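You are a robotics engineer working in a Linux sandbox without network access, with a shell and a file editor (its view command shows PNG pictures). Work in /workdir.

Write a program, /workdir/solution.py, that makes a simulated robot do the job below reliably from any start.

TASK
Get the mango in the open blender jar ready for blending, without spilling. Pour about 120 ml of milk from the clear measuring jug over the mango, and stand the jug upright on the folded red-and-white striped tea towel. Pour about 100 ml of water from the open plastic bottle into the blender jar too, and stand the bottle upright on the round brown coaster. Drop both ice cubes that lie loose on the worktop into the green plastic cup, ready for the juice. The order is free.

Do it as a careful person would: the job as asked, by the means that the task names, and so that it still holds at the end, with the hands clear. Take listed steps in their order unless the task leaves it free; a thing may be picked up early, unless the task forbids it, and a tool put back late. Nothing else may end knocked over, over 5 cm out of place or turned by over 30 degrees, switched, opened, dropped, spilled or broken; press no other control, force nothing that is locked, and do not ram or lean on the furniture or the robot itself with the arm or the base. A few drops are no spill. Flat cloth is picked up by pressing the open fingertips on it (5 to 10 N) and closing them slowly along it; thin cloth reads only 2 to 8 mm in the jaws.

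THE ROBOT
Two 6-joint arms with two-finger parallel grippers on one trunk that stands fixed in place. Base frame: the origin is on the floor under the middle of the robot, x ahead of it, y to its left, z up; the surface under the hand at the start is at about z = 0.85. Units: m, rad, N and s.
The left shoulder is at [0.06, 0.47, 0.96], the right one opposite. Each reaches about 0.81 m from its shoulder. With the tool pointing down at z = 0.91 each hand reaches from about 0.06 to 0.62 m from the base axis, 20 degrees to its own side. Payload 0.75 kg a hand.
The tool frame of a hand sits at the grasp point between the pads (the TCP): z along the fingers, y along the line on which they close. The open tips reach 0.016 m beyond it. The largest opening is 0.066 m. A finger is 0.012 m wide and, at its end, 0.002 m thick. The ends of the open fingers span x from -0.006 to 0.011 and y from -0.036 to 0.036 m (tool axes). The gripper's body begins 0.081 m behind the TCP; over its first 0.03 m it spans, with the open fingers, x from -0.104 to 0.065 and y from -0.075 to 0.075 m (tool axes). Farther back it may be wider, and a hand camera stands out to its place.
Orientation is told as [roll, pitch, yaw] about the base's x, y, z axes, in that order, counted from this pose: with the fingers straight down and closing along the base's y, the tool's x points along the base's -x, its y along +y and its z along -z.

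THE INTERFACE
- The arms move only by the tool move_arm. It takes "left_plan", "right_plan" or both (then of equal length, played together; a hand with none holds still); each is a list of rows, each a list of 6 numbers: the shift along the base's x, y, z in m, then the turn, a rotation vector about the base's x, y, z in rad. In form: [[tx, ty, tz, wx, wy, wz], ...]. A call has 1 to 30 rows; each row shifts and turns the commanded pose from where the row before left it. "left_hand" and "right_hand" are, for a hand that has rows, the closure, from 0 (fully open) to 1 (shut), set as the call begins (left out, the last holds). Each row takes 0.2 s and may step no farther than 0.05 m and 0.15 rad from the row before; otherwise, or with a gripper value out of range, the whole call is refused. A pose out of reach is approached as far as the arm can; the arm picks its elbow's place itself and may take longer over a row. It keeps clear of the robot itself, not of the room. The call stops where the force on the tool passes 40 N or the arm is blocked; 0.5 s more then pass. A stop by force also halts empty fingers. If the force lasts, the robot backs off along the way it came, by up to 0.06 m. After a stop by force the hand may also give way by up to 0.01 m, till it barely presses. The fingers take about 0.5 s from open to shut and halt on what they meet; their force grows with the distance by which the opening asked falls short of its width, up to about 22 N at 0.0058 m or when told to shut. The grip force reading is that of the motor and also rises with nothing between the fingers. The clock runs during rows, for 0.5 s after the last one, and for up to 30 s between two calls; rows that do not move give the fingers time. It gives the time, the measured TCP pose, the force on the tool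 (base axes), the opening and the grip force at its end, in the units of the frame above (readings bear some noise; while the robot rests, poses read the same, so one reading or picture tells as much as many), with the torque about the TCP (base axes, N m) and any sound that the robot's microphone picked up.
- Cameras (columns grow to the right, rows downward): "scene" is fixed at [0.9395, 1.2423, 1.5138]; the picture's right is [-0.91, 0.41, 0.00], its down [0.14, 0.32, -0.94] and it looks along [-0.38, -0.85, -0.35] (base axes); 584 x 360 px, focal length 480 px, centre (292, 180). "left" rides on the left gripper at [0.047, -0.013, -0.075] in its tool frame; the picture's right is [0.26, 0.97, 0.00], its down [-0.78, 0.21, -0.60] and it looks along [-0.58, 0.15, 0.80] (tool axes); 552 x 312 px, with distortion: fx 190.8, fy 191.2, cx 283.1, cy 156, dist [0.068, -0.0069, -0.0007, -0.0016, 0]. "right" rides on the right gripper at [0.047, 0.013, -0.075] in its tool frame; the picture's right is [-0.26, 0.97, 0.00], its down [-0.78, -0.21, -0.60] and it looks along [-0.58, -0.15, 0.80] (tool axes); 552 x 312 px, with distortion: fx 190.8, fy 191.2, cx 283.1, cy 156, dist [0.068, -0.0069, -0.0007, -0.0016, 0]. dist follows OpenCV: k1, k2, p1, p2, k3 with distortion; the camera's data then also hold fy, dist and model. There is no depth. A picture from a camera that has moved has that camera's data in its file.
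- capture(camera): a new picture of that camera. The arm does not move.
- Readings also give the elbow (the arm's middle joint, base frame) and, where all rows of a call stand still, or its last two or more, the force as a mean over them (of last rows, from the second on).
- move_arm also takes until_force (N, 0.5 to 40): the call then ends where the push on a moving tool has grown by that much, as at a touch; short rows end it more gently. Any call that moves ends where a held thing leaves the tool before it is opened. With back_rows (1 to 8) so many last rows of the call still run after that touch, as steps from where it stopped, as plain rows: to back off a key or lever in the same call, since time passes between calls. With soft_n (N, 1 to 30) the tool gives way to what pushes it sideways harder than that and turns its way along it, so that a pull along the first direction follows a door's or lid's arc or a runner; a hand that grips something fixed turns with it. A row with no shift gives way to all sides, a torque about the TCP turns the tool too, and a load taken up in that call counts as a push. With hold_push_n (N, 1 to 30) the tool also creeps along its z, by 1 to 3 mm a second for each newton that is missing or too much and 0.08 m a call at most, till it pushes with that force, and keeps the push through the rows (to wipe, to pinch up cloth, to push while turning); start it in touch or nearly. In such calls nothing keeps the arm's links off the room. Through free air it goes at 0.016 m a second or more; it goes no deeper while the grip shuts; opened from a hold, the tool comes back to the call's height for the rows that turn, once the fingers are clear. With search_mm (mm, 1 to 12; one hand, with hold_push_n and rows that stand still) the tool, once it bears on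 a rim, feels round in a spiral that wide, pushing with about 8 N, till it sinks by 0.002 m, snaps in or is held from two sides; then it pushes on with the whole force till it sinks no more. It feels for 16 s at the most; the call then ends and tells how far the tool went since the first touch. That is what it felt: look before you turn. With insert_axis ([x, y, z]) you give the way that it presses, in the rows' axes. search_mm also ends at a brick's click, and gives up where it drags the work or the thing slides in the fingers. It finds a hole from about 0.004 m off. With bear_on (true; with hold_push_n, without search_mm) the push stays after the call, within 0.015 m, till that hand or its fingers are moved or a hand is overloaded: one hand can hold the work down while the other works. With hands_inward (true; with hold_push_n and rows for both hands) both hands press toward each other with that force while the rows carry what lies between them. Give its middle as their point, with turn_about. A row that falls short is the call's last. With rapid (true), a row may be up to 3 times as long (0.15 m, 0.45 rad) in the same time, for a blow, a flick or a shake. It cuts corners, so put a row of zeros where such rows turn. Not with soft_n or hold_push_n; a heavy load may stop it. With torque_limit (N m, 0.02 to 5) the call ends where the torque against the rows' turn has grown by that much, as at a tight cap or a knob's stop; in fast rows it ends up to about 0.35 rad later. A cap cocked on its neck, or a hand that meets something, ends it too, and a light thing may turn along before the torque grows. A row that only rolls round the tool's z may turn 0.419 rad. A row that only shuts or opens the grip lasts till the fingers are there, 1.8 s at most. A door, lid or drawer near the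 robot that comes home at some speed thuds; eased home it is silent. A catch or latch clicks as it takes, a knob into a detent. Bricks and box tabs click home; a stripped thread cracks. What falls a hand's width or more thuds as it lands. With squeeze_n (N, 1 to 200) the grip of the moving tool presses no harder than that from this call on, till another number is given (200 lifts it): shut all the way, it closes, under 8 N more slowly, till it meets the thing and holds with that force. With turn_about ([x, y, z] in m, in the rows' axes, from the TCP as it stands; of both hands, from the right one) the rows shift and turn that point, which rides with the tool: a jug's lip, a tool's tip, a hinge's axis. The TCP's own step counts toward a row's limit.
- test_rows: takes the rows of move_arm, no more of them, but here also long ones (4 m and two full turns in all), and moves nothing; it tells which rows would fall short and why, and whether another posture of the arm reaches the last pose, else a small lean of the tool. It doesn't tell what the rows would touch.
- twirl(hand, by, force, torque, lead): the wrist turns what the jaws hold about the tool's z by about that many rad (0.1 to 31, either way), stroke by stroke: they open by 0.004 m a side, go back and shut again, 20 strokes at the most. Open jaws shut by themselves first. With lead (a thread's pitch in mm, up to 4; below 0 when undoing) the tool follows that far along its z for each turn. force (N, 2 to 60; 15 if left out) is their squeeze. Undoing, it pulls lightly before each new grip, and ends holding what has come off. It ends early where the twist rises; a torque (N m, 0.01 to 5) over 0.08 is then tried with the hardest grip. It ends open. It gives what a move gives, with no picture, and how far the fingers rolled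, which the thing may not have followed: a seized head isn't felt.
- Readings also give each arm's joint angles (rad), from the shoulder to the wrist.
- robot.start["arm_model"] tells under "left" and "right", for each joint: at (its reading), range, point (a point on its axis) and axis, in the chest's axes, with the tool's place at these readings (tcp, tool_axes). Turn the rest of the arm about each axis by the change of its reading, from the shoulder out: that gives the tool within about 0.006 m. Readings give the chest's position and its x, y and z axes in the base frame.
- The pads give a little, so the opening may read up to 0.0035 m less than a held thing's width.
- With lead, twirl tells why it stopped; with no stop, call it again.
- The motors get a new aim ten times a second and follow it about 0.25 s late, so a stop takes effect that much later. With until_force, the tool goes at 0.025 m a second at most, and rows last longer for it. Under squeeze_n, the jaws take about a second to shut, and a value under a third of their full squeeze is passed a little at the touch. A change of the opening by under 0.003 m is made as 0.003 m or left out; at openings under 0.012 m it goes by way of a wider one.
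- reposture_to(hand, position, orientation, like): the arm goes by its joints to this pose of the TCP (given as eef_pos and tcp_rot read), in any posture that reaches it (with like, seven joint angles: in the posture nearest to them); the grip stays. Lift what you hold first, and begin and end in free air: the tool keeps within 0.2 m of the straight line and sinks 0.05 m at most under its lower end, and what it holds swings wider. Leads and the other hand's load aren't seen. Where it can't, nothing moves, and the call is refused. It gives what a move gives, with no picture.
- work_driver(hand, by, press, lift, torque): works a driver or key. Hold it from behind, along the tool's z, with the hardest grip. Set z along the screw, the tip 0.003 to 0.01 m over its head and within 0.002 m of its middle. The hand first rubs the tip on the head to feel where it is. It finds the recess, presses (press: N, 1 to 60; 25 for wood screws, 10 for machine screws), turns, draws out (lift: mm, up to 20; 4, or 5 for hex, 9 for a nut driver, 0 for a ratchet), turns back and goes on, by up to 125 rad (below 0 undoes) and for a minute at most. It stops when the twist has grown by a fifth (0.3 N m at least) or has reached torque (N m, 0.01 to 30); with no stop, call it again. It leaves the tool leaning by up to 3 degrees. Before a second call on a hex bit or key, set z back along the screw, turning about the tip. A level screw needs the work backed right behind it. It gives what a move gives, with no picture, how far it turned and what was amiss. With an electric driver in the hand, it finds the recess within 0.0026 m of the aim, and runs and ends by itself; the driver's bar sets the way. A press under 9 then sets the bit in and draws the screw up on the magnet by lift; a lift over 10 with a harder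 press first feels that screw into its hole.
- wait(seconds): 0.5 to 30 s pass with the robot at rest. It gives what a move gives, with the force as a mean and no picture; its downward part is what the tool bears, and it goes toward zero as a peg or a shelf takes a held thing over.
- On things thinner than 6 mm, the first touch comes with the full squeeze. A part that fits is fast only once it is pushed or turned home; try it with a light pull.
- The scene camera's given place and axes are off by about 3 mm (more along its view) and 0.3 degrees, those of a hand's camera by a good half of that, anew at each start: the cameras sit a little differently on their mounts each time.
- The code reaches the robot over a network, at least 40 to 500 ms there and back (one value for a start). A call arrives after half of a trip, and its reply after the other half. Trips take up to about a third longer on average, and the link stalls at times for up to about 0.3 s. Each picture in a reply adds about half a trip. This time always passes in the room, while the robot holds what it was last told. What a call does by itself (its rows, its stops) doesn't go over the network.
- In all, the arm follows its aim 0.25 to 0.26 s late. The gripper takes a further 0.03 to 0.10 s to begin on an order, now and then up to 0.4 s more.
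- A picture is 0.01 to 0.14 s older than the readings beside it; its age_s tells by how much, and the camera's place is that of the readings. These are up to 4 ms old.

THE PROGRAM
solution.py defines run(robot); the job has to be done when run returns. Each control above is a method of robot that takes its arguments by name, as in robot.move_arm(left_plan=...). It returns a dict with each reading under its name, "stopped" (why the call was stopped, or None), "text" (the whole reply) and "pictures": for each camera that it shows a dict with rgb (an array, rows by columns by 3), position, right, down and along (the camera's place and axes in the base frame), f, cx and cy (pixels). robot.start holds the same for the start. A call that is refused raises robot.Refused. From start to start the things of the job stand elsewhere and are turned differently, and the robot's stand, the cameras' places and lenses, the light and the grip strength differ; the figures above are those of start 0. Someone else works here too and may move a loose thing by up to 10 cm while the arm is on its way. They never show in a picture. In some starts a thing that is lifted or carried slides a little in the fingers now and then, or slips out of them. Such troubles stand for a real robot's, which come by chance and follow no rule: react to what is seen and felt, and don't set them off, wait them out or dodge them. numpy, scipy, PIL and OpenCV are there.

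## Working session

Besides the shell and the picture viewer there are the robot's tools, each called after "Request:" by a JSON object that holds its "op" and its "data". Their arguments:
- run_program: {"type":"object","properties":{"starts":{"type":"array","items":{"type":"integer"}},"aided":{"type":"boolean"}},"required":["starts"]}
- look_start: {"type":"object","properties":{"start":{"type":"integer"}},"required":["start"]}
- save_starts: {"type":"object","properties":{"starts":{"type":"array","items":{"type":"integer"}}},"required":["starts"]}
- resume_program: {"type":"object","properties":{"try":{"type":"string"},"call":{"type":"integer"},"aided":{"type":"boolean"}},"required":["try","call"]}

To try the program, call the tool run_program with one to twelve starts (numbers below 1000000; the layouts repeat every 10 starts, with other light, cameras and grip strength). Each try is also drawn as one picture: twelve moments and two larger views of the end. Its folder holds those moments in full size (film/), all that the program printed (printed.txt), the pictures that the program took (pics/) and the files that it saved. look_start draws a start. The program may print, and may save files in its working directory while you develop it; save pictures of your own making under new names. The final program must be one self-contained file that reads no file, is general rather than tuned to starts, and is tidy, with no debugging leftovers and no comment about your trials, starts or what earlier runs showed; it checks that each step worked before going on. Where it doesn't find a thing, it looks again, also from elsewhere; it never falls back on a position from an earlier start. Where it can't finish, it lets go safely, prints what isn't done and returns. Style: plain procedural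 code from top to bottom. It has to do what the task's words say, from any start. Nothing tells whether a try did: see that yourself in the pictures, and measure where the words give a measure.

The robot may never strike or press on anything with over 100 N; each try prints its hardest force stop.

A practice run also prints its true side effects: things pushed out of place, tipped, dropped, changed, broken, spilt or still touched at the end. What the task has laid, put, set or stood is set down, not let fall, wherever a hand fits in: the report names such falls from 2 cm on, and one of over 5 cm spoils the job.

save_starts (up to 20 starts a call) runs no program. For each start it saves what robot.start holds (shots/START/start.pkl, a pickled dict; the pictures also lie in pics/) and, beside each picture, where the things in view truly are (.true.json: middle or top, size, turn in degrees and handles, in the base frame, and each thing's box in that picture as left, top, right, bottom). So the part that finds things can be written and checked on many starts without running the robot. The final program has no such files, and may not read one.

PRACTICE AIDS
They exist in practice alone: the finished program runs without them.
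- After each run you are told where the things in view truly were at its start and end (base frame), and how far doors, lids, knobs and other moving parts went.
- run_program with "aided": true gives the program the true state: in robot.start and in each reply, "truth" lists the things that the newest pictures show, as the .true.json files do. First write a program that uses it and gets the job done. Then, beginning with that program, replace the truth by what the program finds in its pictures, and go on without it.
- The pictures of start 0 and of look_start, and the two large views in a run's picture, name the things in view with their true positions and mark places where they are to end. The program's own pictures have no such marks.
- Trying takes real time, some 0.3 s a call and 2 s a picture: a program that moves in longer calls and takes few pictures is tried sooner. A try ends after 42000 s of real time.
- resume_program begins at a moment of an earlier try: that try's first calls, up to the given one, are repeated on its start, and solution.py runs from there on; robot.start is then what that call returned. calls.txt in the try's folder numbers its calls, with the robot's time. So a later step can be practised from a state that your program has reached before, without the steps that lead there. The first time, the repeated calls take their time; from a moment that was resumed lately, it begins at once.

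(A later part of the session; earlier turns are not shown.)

```bash
cd /workdir/dev; cat src/30_motion.py src/40_see.py
```

```text
# ---------------------------------------------------------------- moving

def note(reply):
    """Takes over the readings of a reply, and checks that the hands still hold what they should."""
    for hand, arm in arms.items():
        arm.update(q=read_joints(reply, hand), width=reply[hand + "_grip_width"], time=reply["time_s"])
    for hand, arm in arms.items():
        load = arm["load"]
        if load and arm["width"] < HOLDS[kind_of(load["name"])][2]:
            p, R = tool_pose(hand)
            things[load["name"]]["at"] = np.r_[(p + R @ load["foot"])[:2], TABLE]
            arm["load"] = None
            raise Trouble(f"the {load['name']} slipped from the fingers")
    return reply


def look(robot, hand):
    return make_view(robot.capture(camera=hand)["pictures"][hand], hand)


def hop(robot, hand, q, splits=3):
    """Turns all joints evenly to this true posture, in halves where the robot refuses it or stops short."""
    read = q - arms[hand]["error"][:6] - LIFTING_LAG * (q < true_joints(hand))
    p, R = forward(hand, read)[:2]
    try:
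        note(robot.reposture_to(hand=hand, position=p.tolist(), orientation=to_rpy(R).tolist(),
                                like=np.insert(read, 2, 0).tolist()))
    except robot.Refused:
        pass
    reached, axes = forward(hand, arms[hand]["q"])[:2]
    if np.linalg.norm(reached - p) > 0.05 or np.linalg.norm(turn_vector(axes @ R.T)) > 0.13:
        if splits == 0:
            raise Trouble(f"the {hand} arm was held up")
        hop(robot, hand, (true_joints(hand) + q) / 2, splits - 1)
        hop(robot, hand, q, splits - 1)


def travel(robot, hand, options, purpose):
    """Goes to the first pose of the first option to which there is a safe way, and gives that option."""
    for option in options[:6]:
        route = find_route(hand, option["path"][0])
        if route:
            for q in route:
                hop(robot, hand, q)
            return option
    raise Trouble(f"the {hand} arm finds no safe way to {purpose}")


def follow(robot, hand, poses, rest=1, **options):
    """Leads the true TCP through these poses, one to a row, and gives the last reply."""
    path = joint_path(hand, poses, true_joints(hand))
    if path is None:
        raise Trouble(f"the {hand} arm can't reach that far")
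    read = [forward(hand, q)[:2] for q in [arms[hand]["q"]] + [q - arms[hand]["error"][:6] for q in path]]
    rows = [np.r_[b[0] - a[0], turn_vector(b[1] @ a[1].T)].tolist() for a, b in zip(read, read[1:])]
    rows += [[0.0] * 6] * rest
    for k in range(0, len(rows), 30):
        reply = note(robot.move_arm(**{hand + "_plan": rows[k:k + 30]}, **options))
        if reply["stopped"]:
            break
    return reply


def move(robot, hand, pose, step=0.02, swing=0.07, **options):
    return follow(robot, hand, line(tool_pose(hand), pose, step, swing), **options)


def settle(robot, hand, pose, tolerance=0.002, tries=3):
    """Takes up what the joints' friction and sag have left between the tool and this pose."""
    for _ in range(tries):
        p, R = tool_pose(hand)
        if np.linalg.norm(p - pose[0]) < tolerance and np.linalg.norm(turn_vector(R @ pose[1].T)) < 8 * tolerance:
            break
        move(robot, hand, pose)


def grip(robot, hand, width, rows=4, **options):
    closure = float(np.clip(1 - width / OPEN, 0, 1))
    return note(robot.move_arm(**{hand + "_plan": [[0.0] * 6] * rows, hand + "_hand": closure}, **options))


# ---------------------------------------------------------------- finding things in pictures

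def solid(*rings):
    return np.vstack([ring(radius, height, 36) for height, radius in rings])


def box(length, width, low, high):
    return np.array(list(product((-length / 2, length / 2), (-width / 2, width / 2), (low, high))))


# What each thing looks like: convex parts, each with its colour and the height up to which its outline counts.
LOOKS = {"coaster": [("cork", solid((0.001, 0.05), (0.006, 0.05)), 1)],
         "towel": [("red", box(0.146, 0.158, 0.004, 0.014), 1)],
         "cup": [("green", solid(*CUP), 1)],
         "jar": [("cream", solid((0.034, 0.047), (0.105, 0.053)), 0.09), ("black", solid((0, 0.049), (0.033, 0.049)), 0.03)],
         "jug": [("milk", solid((0.004, 0.049), (0.025, 0.05)), 0.012), ("line", solid((0.145, 0.0608)), 1)],
         "bottle": [("blue", solid((0.196, 0.0155), (0.2, 0.0155)), 1), ("blue", solid((0.057, 0.032), (0.1, 0.032)), 0.06)],
         "ice": [("icy", box(0.0225, 0.0225, 0, 0.0225), 1)]}
CONVINCING = {"coaster": 0.25, "towel": 0.15, "cup": 0.25, "jar": 0.25, "jug": 0.2, "bottle": 0.15, "ice": 0.4}
# Rows of level and ml for the jar; the mango takes up part of the room below 0.15 m.
JAR_SCALE = np.array([[0.0863, -98], [0.1063, 0], [0.1207, 70], [0.1351, 164], [0.1465, 246], [0.15, 277], [0.2, 780]])


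def ramp(values, low, high):
    return np.clip((values - low) / (high - low), 0, 1)


def colours(view):
    """How much each pixel looks like each colour, judged against the white worktop; NaN under the fingers."""
    if "colours" not in view:
        rgb = np.log(cv2.GaussianBlur(view["rgb"].astype(np.float32), (0, 0), 0.6) + 4)
        dim, bright = np.percentile(rgb[..., 2], [60, 92])
        rgb -= np.median(rgb[(rgb[..., 2] >= dim) & (rgb[..., 2] <= bright)], axis=0)
        red, blue, light = rgb[..., 0] - rgb[..., 1], rgb[..., 2] - rgb[..., 1], rgb[..., 1]
        pale = ndimage.binary_erosion((np.hypot(red, blue) < 0.11) & (light > -0.55), iterations=2)
        maps = {
            "cork": ramp(red, 0.07, 0.19) * ramp(red, 0.45, 0.33) * ramp(blue, -0.12, -0.28) * ramp(blue, -0.7, -0.5),
            "red": ndimage.grey_closing(ramp(red, 0.15, 0.45) * ramp(blue, -0.35, -0.2), 9),
            "green": ramp(red, -0.1, -0.4) * ramp(blue, -0.1, -0.35),
            "cream": ramp(blue, -0.04, -0.14) * ramp(red, 0.18, 0.12) * ramp(red, -0.1, -0.03) * ramp(light, -1, -0.7),
            "black": ramp(light, -0.5, -1.1) * ramp(np.hypot(red, blue), 0.35, 0.2),
            "blue": ramp(blue - red, 0.06, 0.28) * ramp(blue, 0, 0.08),
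            "icy": np.where(pale, 24 * (blue - red) - 10 * light, np.float32(np.nan)),
            "line": ramp(ndimage.black_tophat(light, 7), 0.02, 0.2),
            "mark": ramp(ndimage.white_tophat(cv2.GaussianBlur(red, (0, 0), 0.6), 7), 0.01, 0.06),
            "light": light}
        maps["milk"] = maps["cream"] - 0.6 * maps["red"]  # A thin layer is nearly white, but it still hides the towel.
        covered = ndimage.binary_dilation(arms[view["hand"]]["fingers"], iterations=4)
        view["colours"] = {name: np.where(covered, np.float32(np.nan), m) for name, m in maps.items()}
    return view["colours"]


def sample(view, image, points):
    """The image's values where this table of points shows; NaN outside it."""
    pixels = project(view, points).astype(np.float32)
    return cv2.remap(image, pixels[..., 0], pixels[..., 1], cv2.INTER_LINEAR, borderValue=(np.nan,) * 4)


def outline(eye, body):
    """Points along a convex body's outline as this eye sees it, and the outward direction at each."""
    ahead = unit(body.mean(0) - eye)
    across = unit(np.cross(ahead, [0.6, 0.48, 0.64]))
    flat = (body - eye) @ np.c_[across, np.cross(ahead, across)] / ((body - eye) @ ahead)[:, None]
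    corners = cv2.convexHull(flat.astype(np.float32), returnPoints=False).ravel()
    loop = body[np.r_[corners, corners[0]]]
    length = np.r_[0, np.linalg.norm(np.diff(loop, axis=0), axis=1).cumsum()]
    points = np.array([np.interp(np.linspace(0, length[-1], 48, endpoint=False), length, c) for c in loop.T]).T
    return points, unit(np.cross(np.roll(points, -1, 0) - np.roll(points, 1, 0), points - eye))


def edge_strength(kind, values):
    """How fully a colour ends at an outline, from its values at six depths across it, the innermost first."""
    if kind != "ice":
        return np.nan_to_num(values[:, :3].max(1) - values[:, 3:].max(1)).mean(1)
    # Ice is faint. Unlike a shadow or a stain, it has a sharp edge, and that has to show nearly all round.
    step = values[:, 1:3].max(1) - values[:, 3:5].max(1) - 2 * np.abs(values[:, 4] - values[:, 5])
    return np.sort(np.nan_to_num(np.clip(step, -1, 1)))[:, 8:32].mean(1)


def likeness(views, kind, at, heading, shifts, reach):
    """For each shift of the thing, how well its outline fits the views: up to 1."""
    distances, total = np.array([np.linalg.norm(view["t"] - at) for view in views]), np.zeros(len(shifts))
    depths = np.array([-1, -0.65, -0.3, 0.3, 0.65, 1])[:, None, None]
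    for colour, body, top in LOOKS[kind]:
        strength, shown = 0, 0
        for view, distance in zip(views, distances):
            points, out = outline(view["t"], at + body @ rot_z(heading).T)
            across = points + (max(reach, 0.026 * distance) if kind == "ice" else reach) * depths * out
            across = across[:, points[:, 2] < at[2] + top]
            if across.size:
                values = sample(view, colours(view)[colour], across.reshape(-1, 3) + shifts[:, None])
                strength += edge_strength(kind, values.reshape(len(shifts), 6, -1)) / distance ** 2
                shown += np.isfinite(sample(view, colours(view)["light"], across)).mean() / distance ** 2
        total += strength / max(shown, 0.7 / distances.min() ** 2)
    return total / len(LOOKS[kind])


def grid(xs, ys):
    return np.array(list(product(xs, ys, [0.0])))


def in_view(views, point):
    """The seven nearest of the views that show this point."""
    showing = [v for v in views if (np.abs(project(v, point) - v["K"][:2, 2]) < v["K"][:2, 2] + 10).all()]
    return sorted(showing, key=lambda v: np.linalg.norm(v["t"] - point))[:7]


def spout_heading(views, at):
    """Where the jug's spout points, from the bulge of its rim and the red marks of its scale; and how clear that is."""
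    headings, beside = np.radians(np.arange(360))[:, None], np.radians(np.arange(-16, 17, 4))
    marks = np.array([0.036, 0.067, 0.095, 0.121])
    signs = [("line", 1, beside, 0.0585 + 0.0125 * np.exp(-(beside / 0.345) ** 2), 0.145),
             ("line", -1, beside, 0.0585, 0.145),
             ("mark", 1, 1.66, np.interp(marks, *JUG.T), marks),
             ("mark", -1, 1.66, np.interp(marks, *JUG.T), marks - 0.014)]
    score = 0
    for colour, sign, angle, radius, height in signs:
        points = at + np.stack(np.broadcast_arrays(radius * np.cos(headings + angle), radius * np.sin(headings + angle), height), -1)
        values = np.array([sample(view, colours(view)[colour], points) for view in views])
        weights = np.isfinite(values) / np.array([np.linalg.norm(view["t"] - at) for view in views])[:, None, None] ** 2
        usual = np.nansum(values * weights) / (weights.sum() + 1e-6)
        score += sign * (np.nansum((values - usual) * weights, 0) / (weights.sum(0) + 3)).mean(1)
    score = ndimage.gaussian_filter1d(score, 1.5, mode="wrap")
    best = score.argmax()
    return headings[best, 0], score[best] - np.roll(score, -best)[20:-20].max()


def best_near(views, kind, at, heading, step, swing, steps=4):
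    """The best fit among shifts by so many steps and, for a thing with corners, turns by some swings."""
    views = in_view(views, at + LOOKS[kind][0][1].mean(0))
    if not views:
        return {"at": at, "heading": heading, "score": 0.0}
    shifts = step * grid(*[range(-steps, steps + 1)] * 2)
    headings = heading + swing * np.array({"towel": range(-2, 4), "ice": range(-1, 2)}.get(kind, [0]))
    scores = np.array([likeness(views, kind, at, h, shifts, 0.0015 + step) for h in headings])
    i, j = np.unravel_index(scores.argmax(), scores.shape)
    return {"at": at + shifts[j], "heading": headings[i], "score": scores[i, j]}


def fit(views, kind, at):
    """Shifts and turns the thing, in ever finer steps, to where it best fits the views."""
    found, scale = {"at": at, "heading": 0.0}, {"ice": 0.6, "towel": 2}.get(kind, 1)
    for step, swing in ((0.005, 0.52), (0.002, 0.26), (0.001, 0.13), (0.0005, 0.06)):
        found = best_near(views, kind, found["at"], found["heading"], step * scale, swing)
    return best_near(views, kind, found["at"], found["heading"], 0.0035, 0, steps=0)


def search(views, name, middle, span, most=3):
    """Fits of a thing that stands on a free place within these spans of the middle, the best first."""
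    kind = kind_of(name)
    step = min(FOOT[kind] / 3.5, 0.01)
    tiles = middle + grid(*[np.arange(4 * step - s, s, 9 * step) for s in span])
    rough = sorted((best_near(views, kind, at, 0.0, step, 0.52) for at in tiles), key=lambda f: -f["score"])
    fits = [fit(views, kind, f["at"]) for f in [f for f in rough if is_free(name, f["at"])][:most]]
    return sorted((f for f in fits if is_free(name, f["at"])), key=lambda f: -f["score"])


def is_free(name, at):
    """Whether a thing could stand at this place, which no other thing takes up."""
    return (all(np.linalg.norm(at - thing["at"]) > FOOT[kind_of(other)] + FOOT[kind_of(name)] - 0.006
                for other, thing in things.items() if other not in (name, *held()) and abs(thing["at"][2] - at[2]) < 0.002)
            and not any(((at + 0.01 * UP > low) & (at < high)).all() for low, high in keep_out))


def sighting(views, name):
    """The best convincing fit of a thing that may have been moved, or None. Its last place counts for more."""
    at, kind = things[name]["at"], kind_of(name)
    fits = [f for f in [fit(views, kind, at)] + search(views, name, at, (0.14, 0.14)) if f["score"] > CONVINCING[kind]]
    for found in fits:
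        found["moved"] = np.linalg.norm(found["at"] - at) > max(0.015, 0.3 * FOOT[kind])
    return max(fits, key=lambda f: f["score"] * (1 if f["moved"] else 1.3), default=None)


def is_in_place(view, name, refine=True):
    """Whether the view shows the thing where it was last seen; if it shows it elsewhere, that is noted."""
    found = sighting([view], name)
    if found and (refine or found["moved"]):
        things[name]["at"] = found["at"]
    return bool(found) and not found["moved"]


def recognise(views, name, with_spout=False):
    """Notes where the views show a thing, and tells whether that is sure."""
    thing, found = things[name], sighting(views, name)
    if not found:
        return False
    sure = len(views) > 1 or not found["moved"]
    if with_spout:
        found["heading"], clearness = spout_heading(views, found["at"])
        sure = sure and clearness > 0.3 and (len(views) > 1 or abs(wrap(found["heading"] - thing["heading"])) < 0.1)
    elif name in ("jar", "jug"):
        found["heading"] = thing["heading"]
    thing.update(found)
    return sure


def jar_level(view):
    """How high the liquid stands in the jar, read off its edge on the near wall."""
    at, heights = things["jar"]["at"], np.arange(0.08, 0.2, 0.00025)
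    around = np.array([level(heading_of(view["t"] - at) + a) for a in np.linspace(-0.6, 0.6, 41)])
    points = at + (np.interp(heights, *JAR.T)[:, None, None] - 0.003) * around + heights[:, None, None] * UP
    wall = sample(view, cv2.cvtColor(view["rgb"].astype(np.float32) / 255, cv2.COLOR_RGB2Lab), points)
    wall = ndimage.gaussian_filter(np.nan_to_num(wall), (1, 1, 0))
    change = np.median(np.linalg.norm(wall[24:] - ndimage.uniform_filter1d(wall, 24, axis=0)[:-24], axis=2), axis=1)
    edges = np.flatnonzero(change[40:] > max(0.25 * change[40:].max(), 3.5 * np.median(change[:40]), 2.5))
    if len(edges) == 0:
        raise Trouble("the level in the jar can't be seen")
    near = slice(edges[0] + 32, edges[0] + 50)
    rise = np.maximum.accumulate(change[near])
    return np.interp(rise[-1] / 2, rise, heights[24:][near])


def label_drop(view, foot, axes):
    """By how much the held bottle sits lower than at this foot, from the blue bands at its label's edges."""
    heights, drops = np.arange(-0.02, 0.14, 0.0005), np.arange(-0.008, 0.06, 0.0005)
    around = np.array([level(heading_of((view["t"] - foot) @ axes) + a) for a in np.linspace(-0.6, 0.6, 25)])
    wall = sample(view, np.log(view["rgb"].astype(np.float32) + 4), foot + (0.032 * around + heights[:, None, None] * UP) @ axes.T)
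    blue = ramp(wall[..., 2] - wall[..., 0], 0.25, 0.6)
    above, below = np.roll(blue, -5, 0), np.roll(blue, 5, 0)
    score = 0
    for height, sign in ((0.063, np.minimum(blue, above) - below), (0.1115, blue - above - below)):
        near = ndimage.maximum_filter1d(np.nan_to_num(sign), 5, axis=0)
        score += np.interp(height - drops, heights, ndimage.gaussian_filter1d(np.percentile(near, 30, axis=1), 2))
    return drops[score.argmax()] if score.max() > 0.3 else None


def known_heights(views, points, seen):
    """The coaster's height for features that lie on it, NaN for all others."""
    on_cork = np.zeros(len(points))
    for k, view in enumerate(views):
        rows = seen[seen[:, 0] == k]
        if len(rows):
            rays = np.c_[rows[:, 2:], np.ones(len(rows))] @ view["R"].T
            on_cork[rows[:, 1].astype(int)] += sample(view, colours(view)["cork"], view["t"] + rays[None])[0] > 0.7
    return np.where((on_cork >= 2) & (np.abs(points[:, 2] - TABLE) < 0.025), TABLE + HEIGHT["coaster"], np.nan)
```

```bash
cd /workdir/dev; cat src/60_options.py src/90_main.py; cat mk.sh devlog.py
```

```text
# ---------------------------------------------------------------- ways to grasp, pour, watch and set down

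HANDLE_RADIUS = 0.0965
ROUND = np.radians(np.arange(0, 360, 10))


def skin_of(name):
    """Points on a thing's surface, in its own axes."""
    if name == "jug":
        rings = [ring(np.interp(z, *JUG.T), z, 16) for z in np.linspace(0, 0.145, 6)]
        return np.vstack(rings + [[[0.07, 0, 0.145], [-0.103, 0, 0.135], [-0.103, 0, 0.03]]])
    if name == "bottle":
        return np.vstack([ring(np.interp(z, *BOTTLE.T), z, 8) for z in (0, 0.035, 0.07, 0.1, 0.135, 0.165, 0.19, 0.213)])
    return np.vstack([ring(0.016, z, 6) for z in (0, 0.023)])


def set_load(hand, name, foot, axes):
    """Notes how a thing with this foot and these axes sits in the hand."""
    p, R = tool_pose(hand)
    skin = (foot - p + skin_of(name) @ axes.T) @ R
    arms[hand]["load"] = {"name": name, "liquid": name in ("jug", "bottle"), "foot": R.T @ (foot - p), "axes": R.T @ axes,
                          "skin": np.c_[skin, np.zeros(len(skin))], "width": arms[hand]["width"]}


def holding_pose(load, foot, axes):
    """The tool's pose that gives the held thing this foot and these axes."""
    R = axes @ load["axes"].T
    return foot - R @ load["foot"], R


def grasp_options(name):
    """Ways to bring the open fingers round a thing."""
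    at, own = things[name]["at"], things[name]["heading"]
    options = []
    if name == "bottle":  # The jaws barely span it, so they slide down over its shoulder.
        for heading, pitch in product(ROUND, (15, 20, 25)):
            R, p = tool_axes(heading, np.radians(pitch)), at + 0.078 * UP + 0.019 * level(heading)
            peek = p + 0.12 * UP - 0.1 * level(heading), tool_axes(heading, np.radians(48))
            options.append({"cost": 0.02 * abs(pitch - 20), "poses": [peek, (p + 0.11 * UP, R), (p, R)]})
    elif name == "jug":  # One finger goes inside the handle's hook, so that the jug can't swing.
        for side, pitch in product((-1, 1), (15, 20, 25, 30)):
            R, p = tool_axes(own + side * np.pi / 2, np.radians(pitch)), at + 0.087 * UP - HANDLE_RADIUS * level(own)
            for back in (0.075, 0.05):
                options.append({"cost": 0.02 * abs(pitch - 20) + 10 * (0.075 - back), "poses": [(p - back * R[:, 2], R), (p, R)]})
    else:
        balls = hand_balls(None, HOLDS["ice"][0])
        for heading, pitch, lean in product(ROUND, range(42, 127, 12), (-0.25, 0, 0.25)):
            R = turn(lean * level(heading)) @ tool_axes(heading, np.radians(pitch))
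            p = at - 0.007 * R[:, 2] * [1, 1, 0] + (0.005 + (balls[:, 3] - balls[:, :3] @ R[2]).max()) * UP
            poses = [(p - 0.075 * R[:, 2] + 0.012 * R[:, 0] + 0.025 * UP, R), (p - 0.045 * R[:, 2], R), (p, R)]
            askew = abs(wrap(4 * (heading - own))) / 4
            options.append({"cost": 0.01 * abs(86 - pitch) + 2 * askew + 3 * abs(lean), "poses": poses})
    return options


def pouring_pose(load, heading, twist, tilt):
    """The vessel tipped toward this heading, its lip just clear of the jar; it is over the jar from 45 degrees on."""
    # The jug's lip hangs low, as the jug sags in the fingers and may slide down till its handle's hook stops it.
    lip = [0.07, 0, 0.125] if load["name"] == "jug" else 0.012 * level(-twist) + 0.213 * UP
    axes = turn(tilt * level(heading + np.pi / 2)) @ rot_z(heading + twist)
    back = np.interp(np.degrees(tilt), [10, 45], [0.08, 0.015]) * level(heading)
    p, R = holding_pose(load, -back - axes @ lip, axes)
    balls = hand_balls(load, load["width"])
    c, radius = p + balls[:, :3] @ R.T, balls[:, 3]
    beside = np.maximum(np.linalg.norm(c[:, :2], axis=1) - radius - 0.075, 0) * np.interp(np.degrees(tilt), [10, 45], [0, 1.5])
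    return things["jar"]["at"] + p + (JAR[-1, 0] + 0.024 + (radius - c[:, 2] - beside).max()) * UP, R


def pouring_options(load):
    if load["name"] == "jug":
        twists = [(t, 0.002 * t * t) for t in (-20, -10, 0, 10, 20)]
    else:
        across = np.degrees(heading_of(load["axes"][1]))
        twists = [(half - across + t, 0.0005 * t * t) for half in (0, 180) for t in (-15, 0, 15)]
    return [{"cost": cost, "heading": heading, "twist": np.radians(twist),
             "poses": [pouring_pose(load, heading, np.radians(twist), tilt) for tilt in np.radians([10, 28, 45, 60, 75, 92])]}
            for heading, (twist, cost) in product(ROUND, twists)]


def viewing_pose(hand, target, heading, dip, distance, above=0.3):
    """The tool's pose in which its camera looks down on the target, and sees it by this angle above the tool's axis."""
    R = tool_axes(heading, dip + above)
    return target - distance * (np.cos(dip) * level(heading) - np.sin(dip) * UP) - R @ (arms[hand]["mount"][0] * [1, 0, 1]), R


def is_hidden(eye, targets, room):
    """Whether something stands between the eye and any of these points."""
    c, posts = np.vstack([np.linspace(eye, target, 25) for target in targets]), room["posts"]
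    in_post = (cdist(c[:, :2], posts[:, :2]) < posts[:, 2]) & (c[:, 2:] < posts[:, 3])
    return in_post.any() or (cdist(c, room["balls"][:, :3]) < room["balls"][:, 3] + 0.01).any()


def viewing_options(hand, kind, at, room, earlier):
    """Poses from which this hand's camera has a free view of a thing, unlike the earlier views."""
    options, nearest = [], 0.22 + 0.4 * HEIGHT[kind] + 0.5 * FOOT[kind]
    best_dip = 45 if kind in ("bottle", "jar") else 70
    for heading, dip, farther in product(ROUND[::2], (25, 35, 45, 60, 75), (0, 0.07, 0.16, 0.26)):
        p, R = viewing_pose(hand, at + HEIGHT[kind] / 2 * UP, heading, np.radians(dip), nearest + farther)
        eye = p + R @ arms[hand]["mount"][0]
        hidden = np.mean([is_hidden(eye, [point], room) for point in at + ring(FOOT[kind], 0.005, 6)])
        alike = sum(max(0.15 - np.linalg.norm(eye - view["t"]), 0) for view in earlier)
        if hidden < 0.4:
            options.append({"cost": 0.012 * abs(dip - best_dip) + 4 * farther + 4 * hidden + 15 * alike, "poses": [(p, R)]})
    return options


def watching_options(hand, room):
    """Poses from which this hand's camera has a free view of the level in the jar."""
    at, options = things["jar"]["at"], []
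    for heading, dip, distance in product(ROUND, (8, 16, 24), (0.2, 0.25)):
        p, R = viewing_pose(hand, at + 0.125 * UP, heading, np.radians(dip), distance, 0.55)
        wall = [at + z * UP - 0.066 * level(heading + a) for z in (0.085, 0.15) for a in (-0.5, 0, 0.5)]
        eye = p + R @ arms[hand]["mount"][0]
        if not is_hidden(eye, wall, room):
            foot_hidden = is_hidden(eye, [at + 0.02 * UP - 0.066 * level(heading)], room)
            options.append({"cost": 0.03 * dip + 6 * distance + foot_hidden, "poses": [(p, R)]})
    return options


def standing_options(load, foot):
    options = []
    for heading in ROUND:
        p, R = holding_pose(load, foot, rot_z(heading))
        if load["name"] == "bottle":
            away = [p + 0.12 * UP, p + 0.13 * UP - 0.09 * level(heading_of(R[:, 2]))]
        else:
            away = [p - 0.07 * R[:, 2]]
        options.append({"cost": 0, "foot": foot, "poses": [(point, R) for point in [p + 0.07 * UP, p] + away]})
    return options


def dropping_options(load):
    """Ways to bring the held cube into the cup's mouth, with the fingers still clear of the rim."""
    cube, options = load["foot"] + 0.012 * load["axes"][:, 2], []
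    for heading, pitch in product(ROUND[::2], (90, 78, 66, 56)):
        R = tool_axes(heading, np.radians(pitch))
        p = things["cup"]["at"] + (CUP[-1, 0] + 0.003) * UP - R @ cube
        poses = [(p + 0.08 * UP + 0.035 * R[:, 0], R), (p + 0.04 * UP, R), (p, R)]
        options.append({"cost": 0.012 * (90 - pitch), "poses": poses})
    return options



# ---------------------------------------------------------------- the job

def need(*names):
    for name in names:
        if name not in things:
            raise Trouble(f"the {name} isn't found")


def is_poured(job):
    return job["poured"] > job["amount"] - 8


def serve(robot, job, others):
    """Pours from one vessel, stands it on its mat and checks how it stands."""
    hand, vessel, mat = job["hand"], job["vessel"], job["mat"]
    need(vessel, mat, "jar")
    if not arms[hand]["load"]:
        pick_up(robot, hand, vessel)
    if not (is_poured(job) or job["tipped fully"]):
        pour(robot, job, others)
    stand_on(robot, hand, mat)
    go_home(robot, OTHER[hand])
    locate(robot, hand, vessel)
    if np.linalg.norm((things[vessel]["at"] - things[mat]["at"])[:2]) > FOOT[mat] - FOOT[vessel]:
        raise Trouble(f"the {vessel} stands off the middle of the {mat}")
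    job["stood"] = True


def ice_effort(hand, name):
    """How hard it is for this hand to take a cube and to reach the cup."""
    load = {"foot": np.zeros(3), "axes": np.eye(3)}
    ways = grasps(hand, name), choose(hand, dropping_options(load), surroundings(hand, "cup"), OPEN)
    return sum(options[0]["cost"] if options else 99 for options in ways)


def fetch_ice(robot, loose):
    """Takes one of so many loose cubes to the cup, and checks that it hasn't landed beside it."""
    need("cup")
    hand = next((hand for hand in arms if arms[hand]["load"]), None)
    if hand is None:
        if not cubes():
            search_for_ice(robot)
        hand, name = min(product(arms, cubes()), key=lambda pair: ice_effort(*pair))
        go_home(robot, OTHER[hand])
        locate(robot, hand, "cup")
        try:
            pick_up(robot, hand, name)
        except Trouble:
            del things[name]
            raise
    drop_in_cup(robot, hand)
    with suppress(Trouble):
        finds_new_cube(robot, view_of(robot, hand, "cup"), things["cup"]["at"])
    if len(cubes()) >= loose:
        raise Trouble("the ice cube missed the cup")


def persist(robot, step, *arguments):
    """Tries a step up to four times and tells whether it worked; either way it leaves the hands empty if it can."""
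    for _ in range(4):
        try:
            step(robot, *arguments)
            return True
        except Trouble as trouble:
            print(f"Trouble: {trouble}.")
            for hand, arm in arms.items():
                if not arm["load"]:
                    grip(robot, hand, OPEN)
    for hand, arm in arms.items():
        if arm["load"]:
            with suppress(Trouble):
                put_back(robot, hand)
    return False


def run(robot):
    for hand in arms:
        set_up_arm(robot.start, hand)
    jobs = [{"liquid": "water", "amount": 100, "vessel": "bottle", "mat": "coaster", "hand": "left"},
            {"liquid": "milk", "amount": 120, "vessel": "jug", "mat": "towel", "hand": "right"}]
    undone, in_jar = [], 0.0
    persist(robot, survey)
    for job in jobs:
        job.update({"poured": 0.0, "tipped fully": False, "stood": False})
        persist(robot, serve, job, in_jar)
        in_jar += job["poured"]
        print(f"Poured {job['poured']:.0f} ml of {job['liquid']}.")
        if not is_poured(job):
            undone.append(f"pouring {job['amount']} ml of {job['liquid']}")
        if not job["stood"]:
            undone.append(f"standing the {job['vessel']} on the {job['mat']}")
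    loose = 2
    for _ in range(2):
        loose -= persist(robot, fetch_ice, loose)
    if loose:
        undone.append(f"dropping {loose} of the ice cubes into the cup")
    for hand in arms:
        persist(robot, go_home, hand)
    print("Not done: " + "; ".join(undone) + "." if undone else "Done.")
#!/bin/bash
# mk.sh [extra.py] : dev program = src parts + logging ; mk.sh final : the parts alone
cd /workdir/dev
if [ "$1" == final ]; then cat src/*.py > ../solution.py; else cat src/*.py $1 devlog.py > ../solution.py; fi
python3 -m py_compile ../solution.py


# ================================================================ DEV LOGGING
import pickle as _pk, copy as _cp, traceback as _tb, time as _tm
_REC, _TXT, _ST = [], [], {"n": 0, "t": 0, "truth": [], "known": {}}
_NAMES = {'jug': 'measuring jug', 'jar': 'blender jar', 'towel': 'folded tea towel', 'bottle': 'water bottle', 'coaster': 'coaster', 'cup': 'plastic cup', 'ice': 'ice cube'}
def _say(*a): _TXT.append("%3d %6.1f " % (_ST["n"], _ST["t"]) + " ".join(str(x) for x in a))
def _foot(t, k):
    a = np.radians(t['yaw']); at = np.array([*t['centre'][:2], t['foot_top_z'][0]])
    if k == 'jug': a += np.pi; at = at + .0145 * level(a)
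    if k == 'jar': at = at - .026 * level(a)
    return at, a
def _err(name, at=None, heading=None):
    k = kind_of(name); T = [_foot(t, k) for t in _ST["truth"] if t['name'] == _NAMES[k]]
    if not T or (at is None and name not in things): return "[no truth]"
    if at is None: at, heading = things[name]["at"], things[name]["heading"]
    p, a = min(T, key=lambda t: np.linalg.norm(t[0][:2] - at[:2])); m = {"jug": 1, "ice": 4, "towel": 4}.get(k)
    return "[err %.0f %.0f%s]" % (*(at - p)[:2] * 1000, " %.0fdeg" % (np.degrees(wrap(m * (heading - a))) / m) if m else "")
class _Proxy:
    def __init__(s, r): s._r, s.start, s.Refused = r, r.start, r.Refused
    def __getattr__(s, name):
        def call(**k):
            _ST["n"] += 1
            try: r = getattr(s._r, name)(**k)
            except s.Refused as e:
                _say("REFUSED", name, str(e)[:150]); raise
            _ST["t"] = r.get("time_s", _ST["t"])
            if r.get("truth") is not None:
                _ST["truth"] = r["truth"]
                for t in r["truth"]:
                    if t['name'] == 'ice cube' and not any(kind_of(n) == 'ice' for n in held()):
                        K = _ST.setdefault("ice", [])
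                        if all(np.linalg.norm(np.subtract(c, t['centre'])) > .003 for c in K):
                            K.append(t['centre']); _say("TRUE ICE", t['centre'], t['yaw'])
                    if t['name'] in ('ice cube', 'mango piece', 'drinking glass', 'mango'): continue
                    old = _ST["known"].get(t['name']); _ST["known"][t['name']] = t
                    if old and not any(_NAMES[kind_of(n)] == t['name'] for n in held()) and np.linalg.norm(np.subtract(old['centre'], t['centre'])) > .004:
                        _say("TRUE MOVE", t['name'], old['centre'], old['yaw'], '->', t['centre'], t['yaw'], t['tilt'])
            if r.get("stopped"): _say("STOPPED", name, r["stopped"])
            for key in r:
                if "sound" in key or "hear" in key: _say("SOUND", r[key])
            _REC.append({"n": _ST["n"], "call": name, "args": k, "reply": {a: b for a, b in r.items() if a != "pictures"},
                         "load": {h: arms[h].get("load") and {a: _cp.deepcopy(b) for a, b in arms[h]["load"].items() if a != "skin"} for h in arms}})
            return r
        return call
def _wrap(name, after):
    f = globals()[name]
    def g(*a, **k):
        t0 = _tm.process_time()
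        try: r = f(*a, **k)
        except Trouble as e:
            _say("TROUBLE in", name, e); raise
        after(r, _tm.process_time() - t0, *a, **k); return r
    globals()[name] = g
def _looked(v, dt, robot, hand):
    v["n"] = _ST["n"]
    _REC[-1].update(view={a: b for a, b in v.items() if a not in ("colours",)}, things=_cp.deepcopy(things))
def _fitted(r, dt, views, kind, at): _ST.setdefault("fits", []).append("%.2f%s" % (r["score"], _err(kind, r["at"], r["heading"]) if kind != "jug" else _err(kind, r["at"], 0).split(" ")[0] + " " + " ".join(_err(kind, r["at"], 0).split(" ")[1:3]) + "]"))
def _fits(): return " ".join(_ST.pop("fits", []))
_wrap("look", _looked); _wrap("fit", _fitted)
_wrap("calibrate", lambda r, dt, v: _say("calibrated cpu %.1f" % dt, len(r[0]), "points", *[np.degrees(arms[h]["error"][:6]).round(1) for h in arms]))
_wrap("survey", lambda r, dt, robot: (_fits(), _say("surveyed cpu %.1f" % dt, *["\n      %s %s %.2f %s" % (n, t["at"][:2].round(3), t["score"], _serr(n)) for n, t in things.items()])))
def _serr(n):
    keep = _ST["truth"]; _ST["truth"] = [t for r in _REC for t in r["reply"].get("truth") or []]
    e = _err(n); _ST["truth"] = keep; return e
_wrap("is_in_place", lambda r, dt, v, n, *a, **k: _say("in place?", n, r, _fits()))
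_wrap("recognise", lambda r, dt, v, n, *a: _say("recognise", n, len(v), r, _err(n), "of", _fits()))
_wrap("spout_heading", lambda r, dt, v, at: _say("spout %.0f clear %.2f" % (np.degrees(r[0]), r[1])))
def _tilt():
    return [("%.1f" % np.degrees(np.arccos((tool_pose(h)[1] @ arms[h]["load"]["axes"])[2, 2])), [t["tilt"] for t in _ST["truth"] if t["name"] == _NAMES[kind_of(arms[h]["load"]["name"])]]) for h in arms if arms[h]["load"]]
_wrap("jar_level", lambda r, dt, v: _say("level %.1f" % (r * 1000), _tilt()))
_wrap("travel", lambda r, dt, robot, h, o, p: _say(h, "->", p, "cost %.2f gap %.3f" % (r.get("cost", 0), r.get("gap", 0)), r["path"][0].round(1), "cpu %.1f" % dt))
_wrap("grip", lambda r, dt, robot, h, w, **k: _say("grip", h, w, "->", r[h + "_grip_width"], r[h + "_grip_force"]))
_wrap("lower_to_touch", lambda r, dt, robot, h, pose: _say("touch", r, "%.1f mm above plan" % (1000 * (tool_pose(h)[0][2] - pose[0][2])), _tilt()))
def _trueslide():
    for h in arms:
        L = arms[h]["load"]
        for t in _ST["truth"]:
            if L and t["name"] == _NAMES[kind_of(L["name"])]:
                p, R = tool_pose(h); A = R @ L["axes"]
                return ((t["centre"] - (p + R @ L["foot"] + 0.106 * A[:, 2])) @ A * 1000).round()
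_wrap("label_drop", lambda r, dt, v, f, a: (_REC[-1].update(held=(f, a)), _say("label drop", r and round(r * 1000, 1), "true", _trueslide())))
_run = run
def run(robot):
    try: _run(_Proxy(robot))
    except Exception:
        _say(_tb.format_exc()); print(_tb.format_exc()[-600:])
    _say("end cpu %.0f" % _tm.process_time())
    open("log.txt", "w").write("\n".join(_TXT) + "\n")
    _pk.dump({"rec": _REC, "arms": arms, "things": things, "keep_out": keep_out}, open("log.pkl", "wb"))
```

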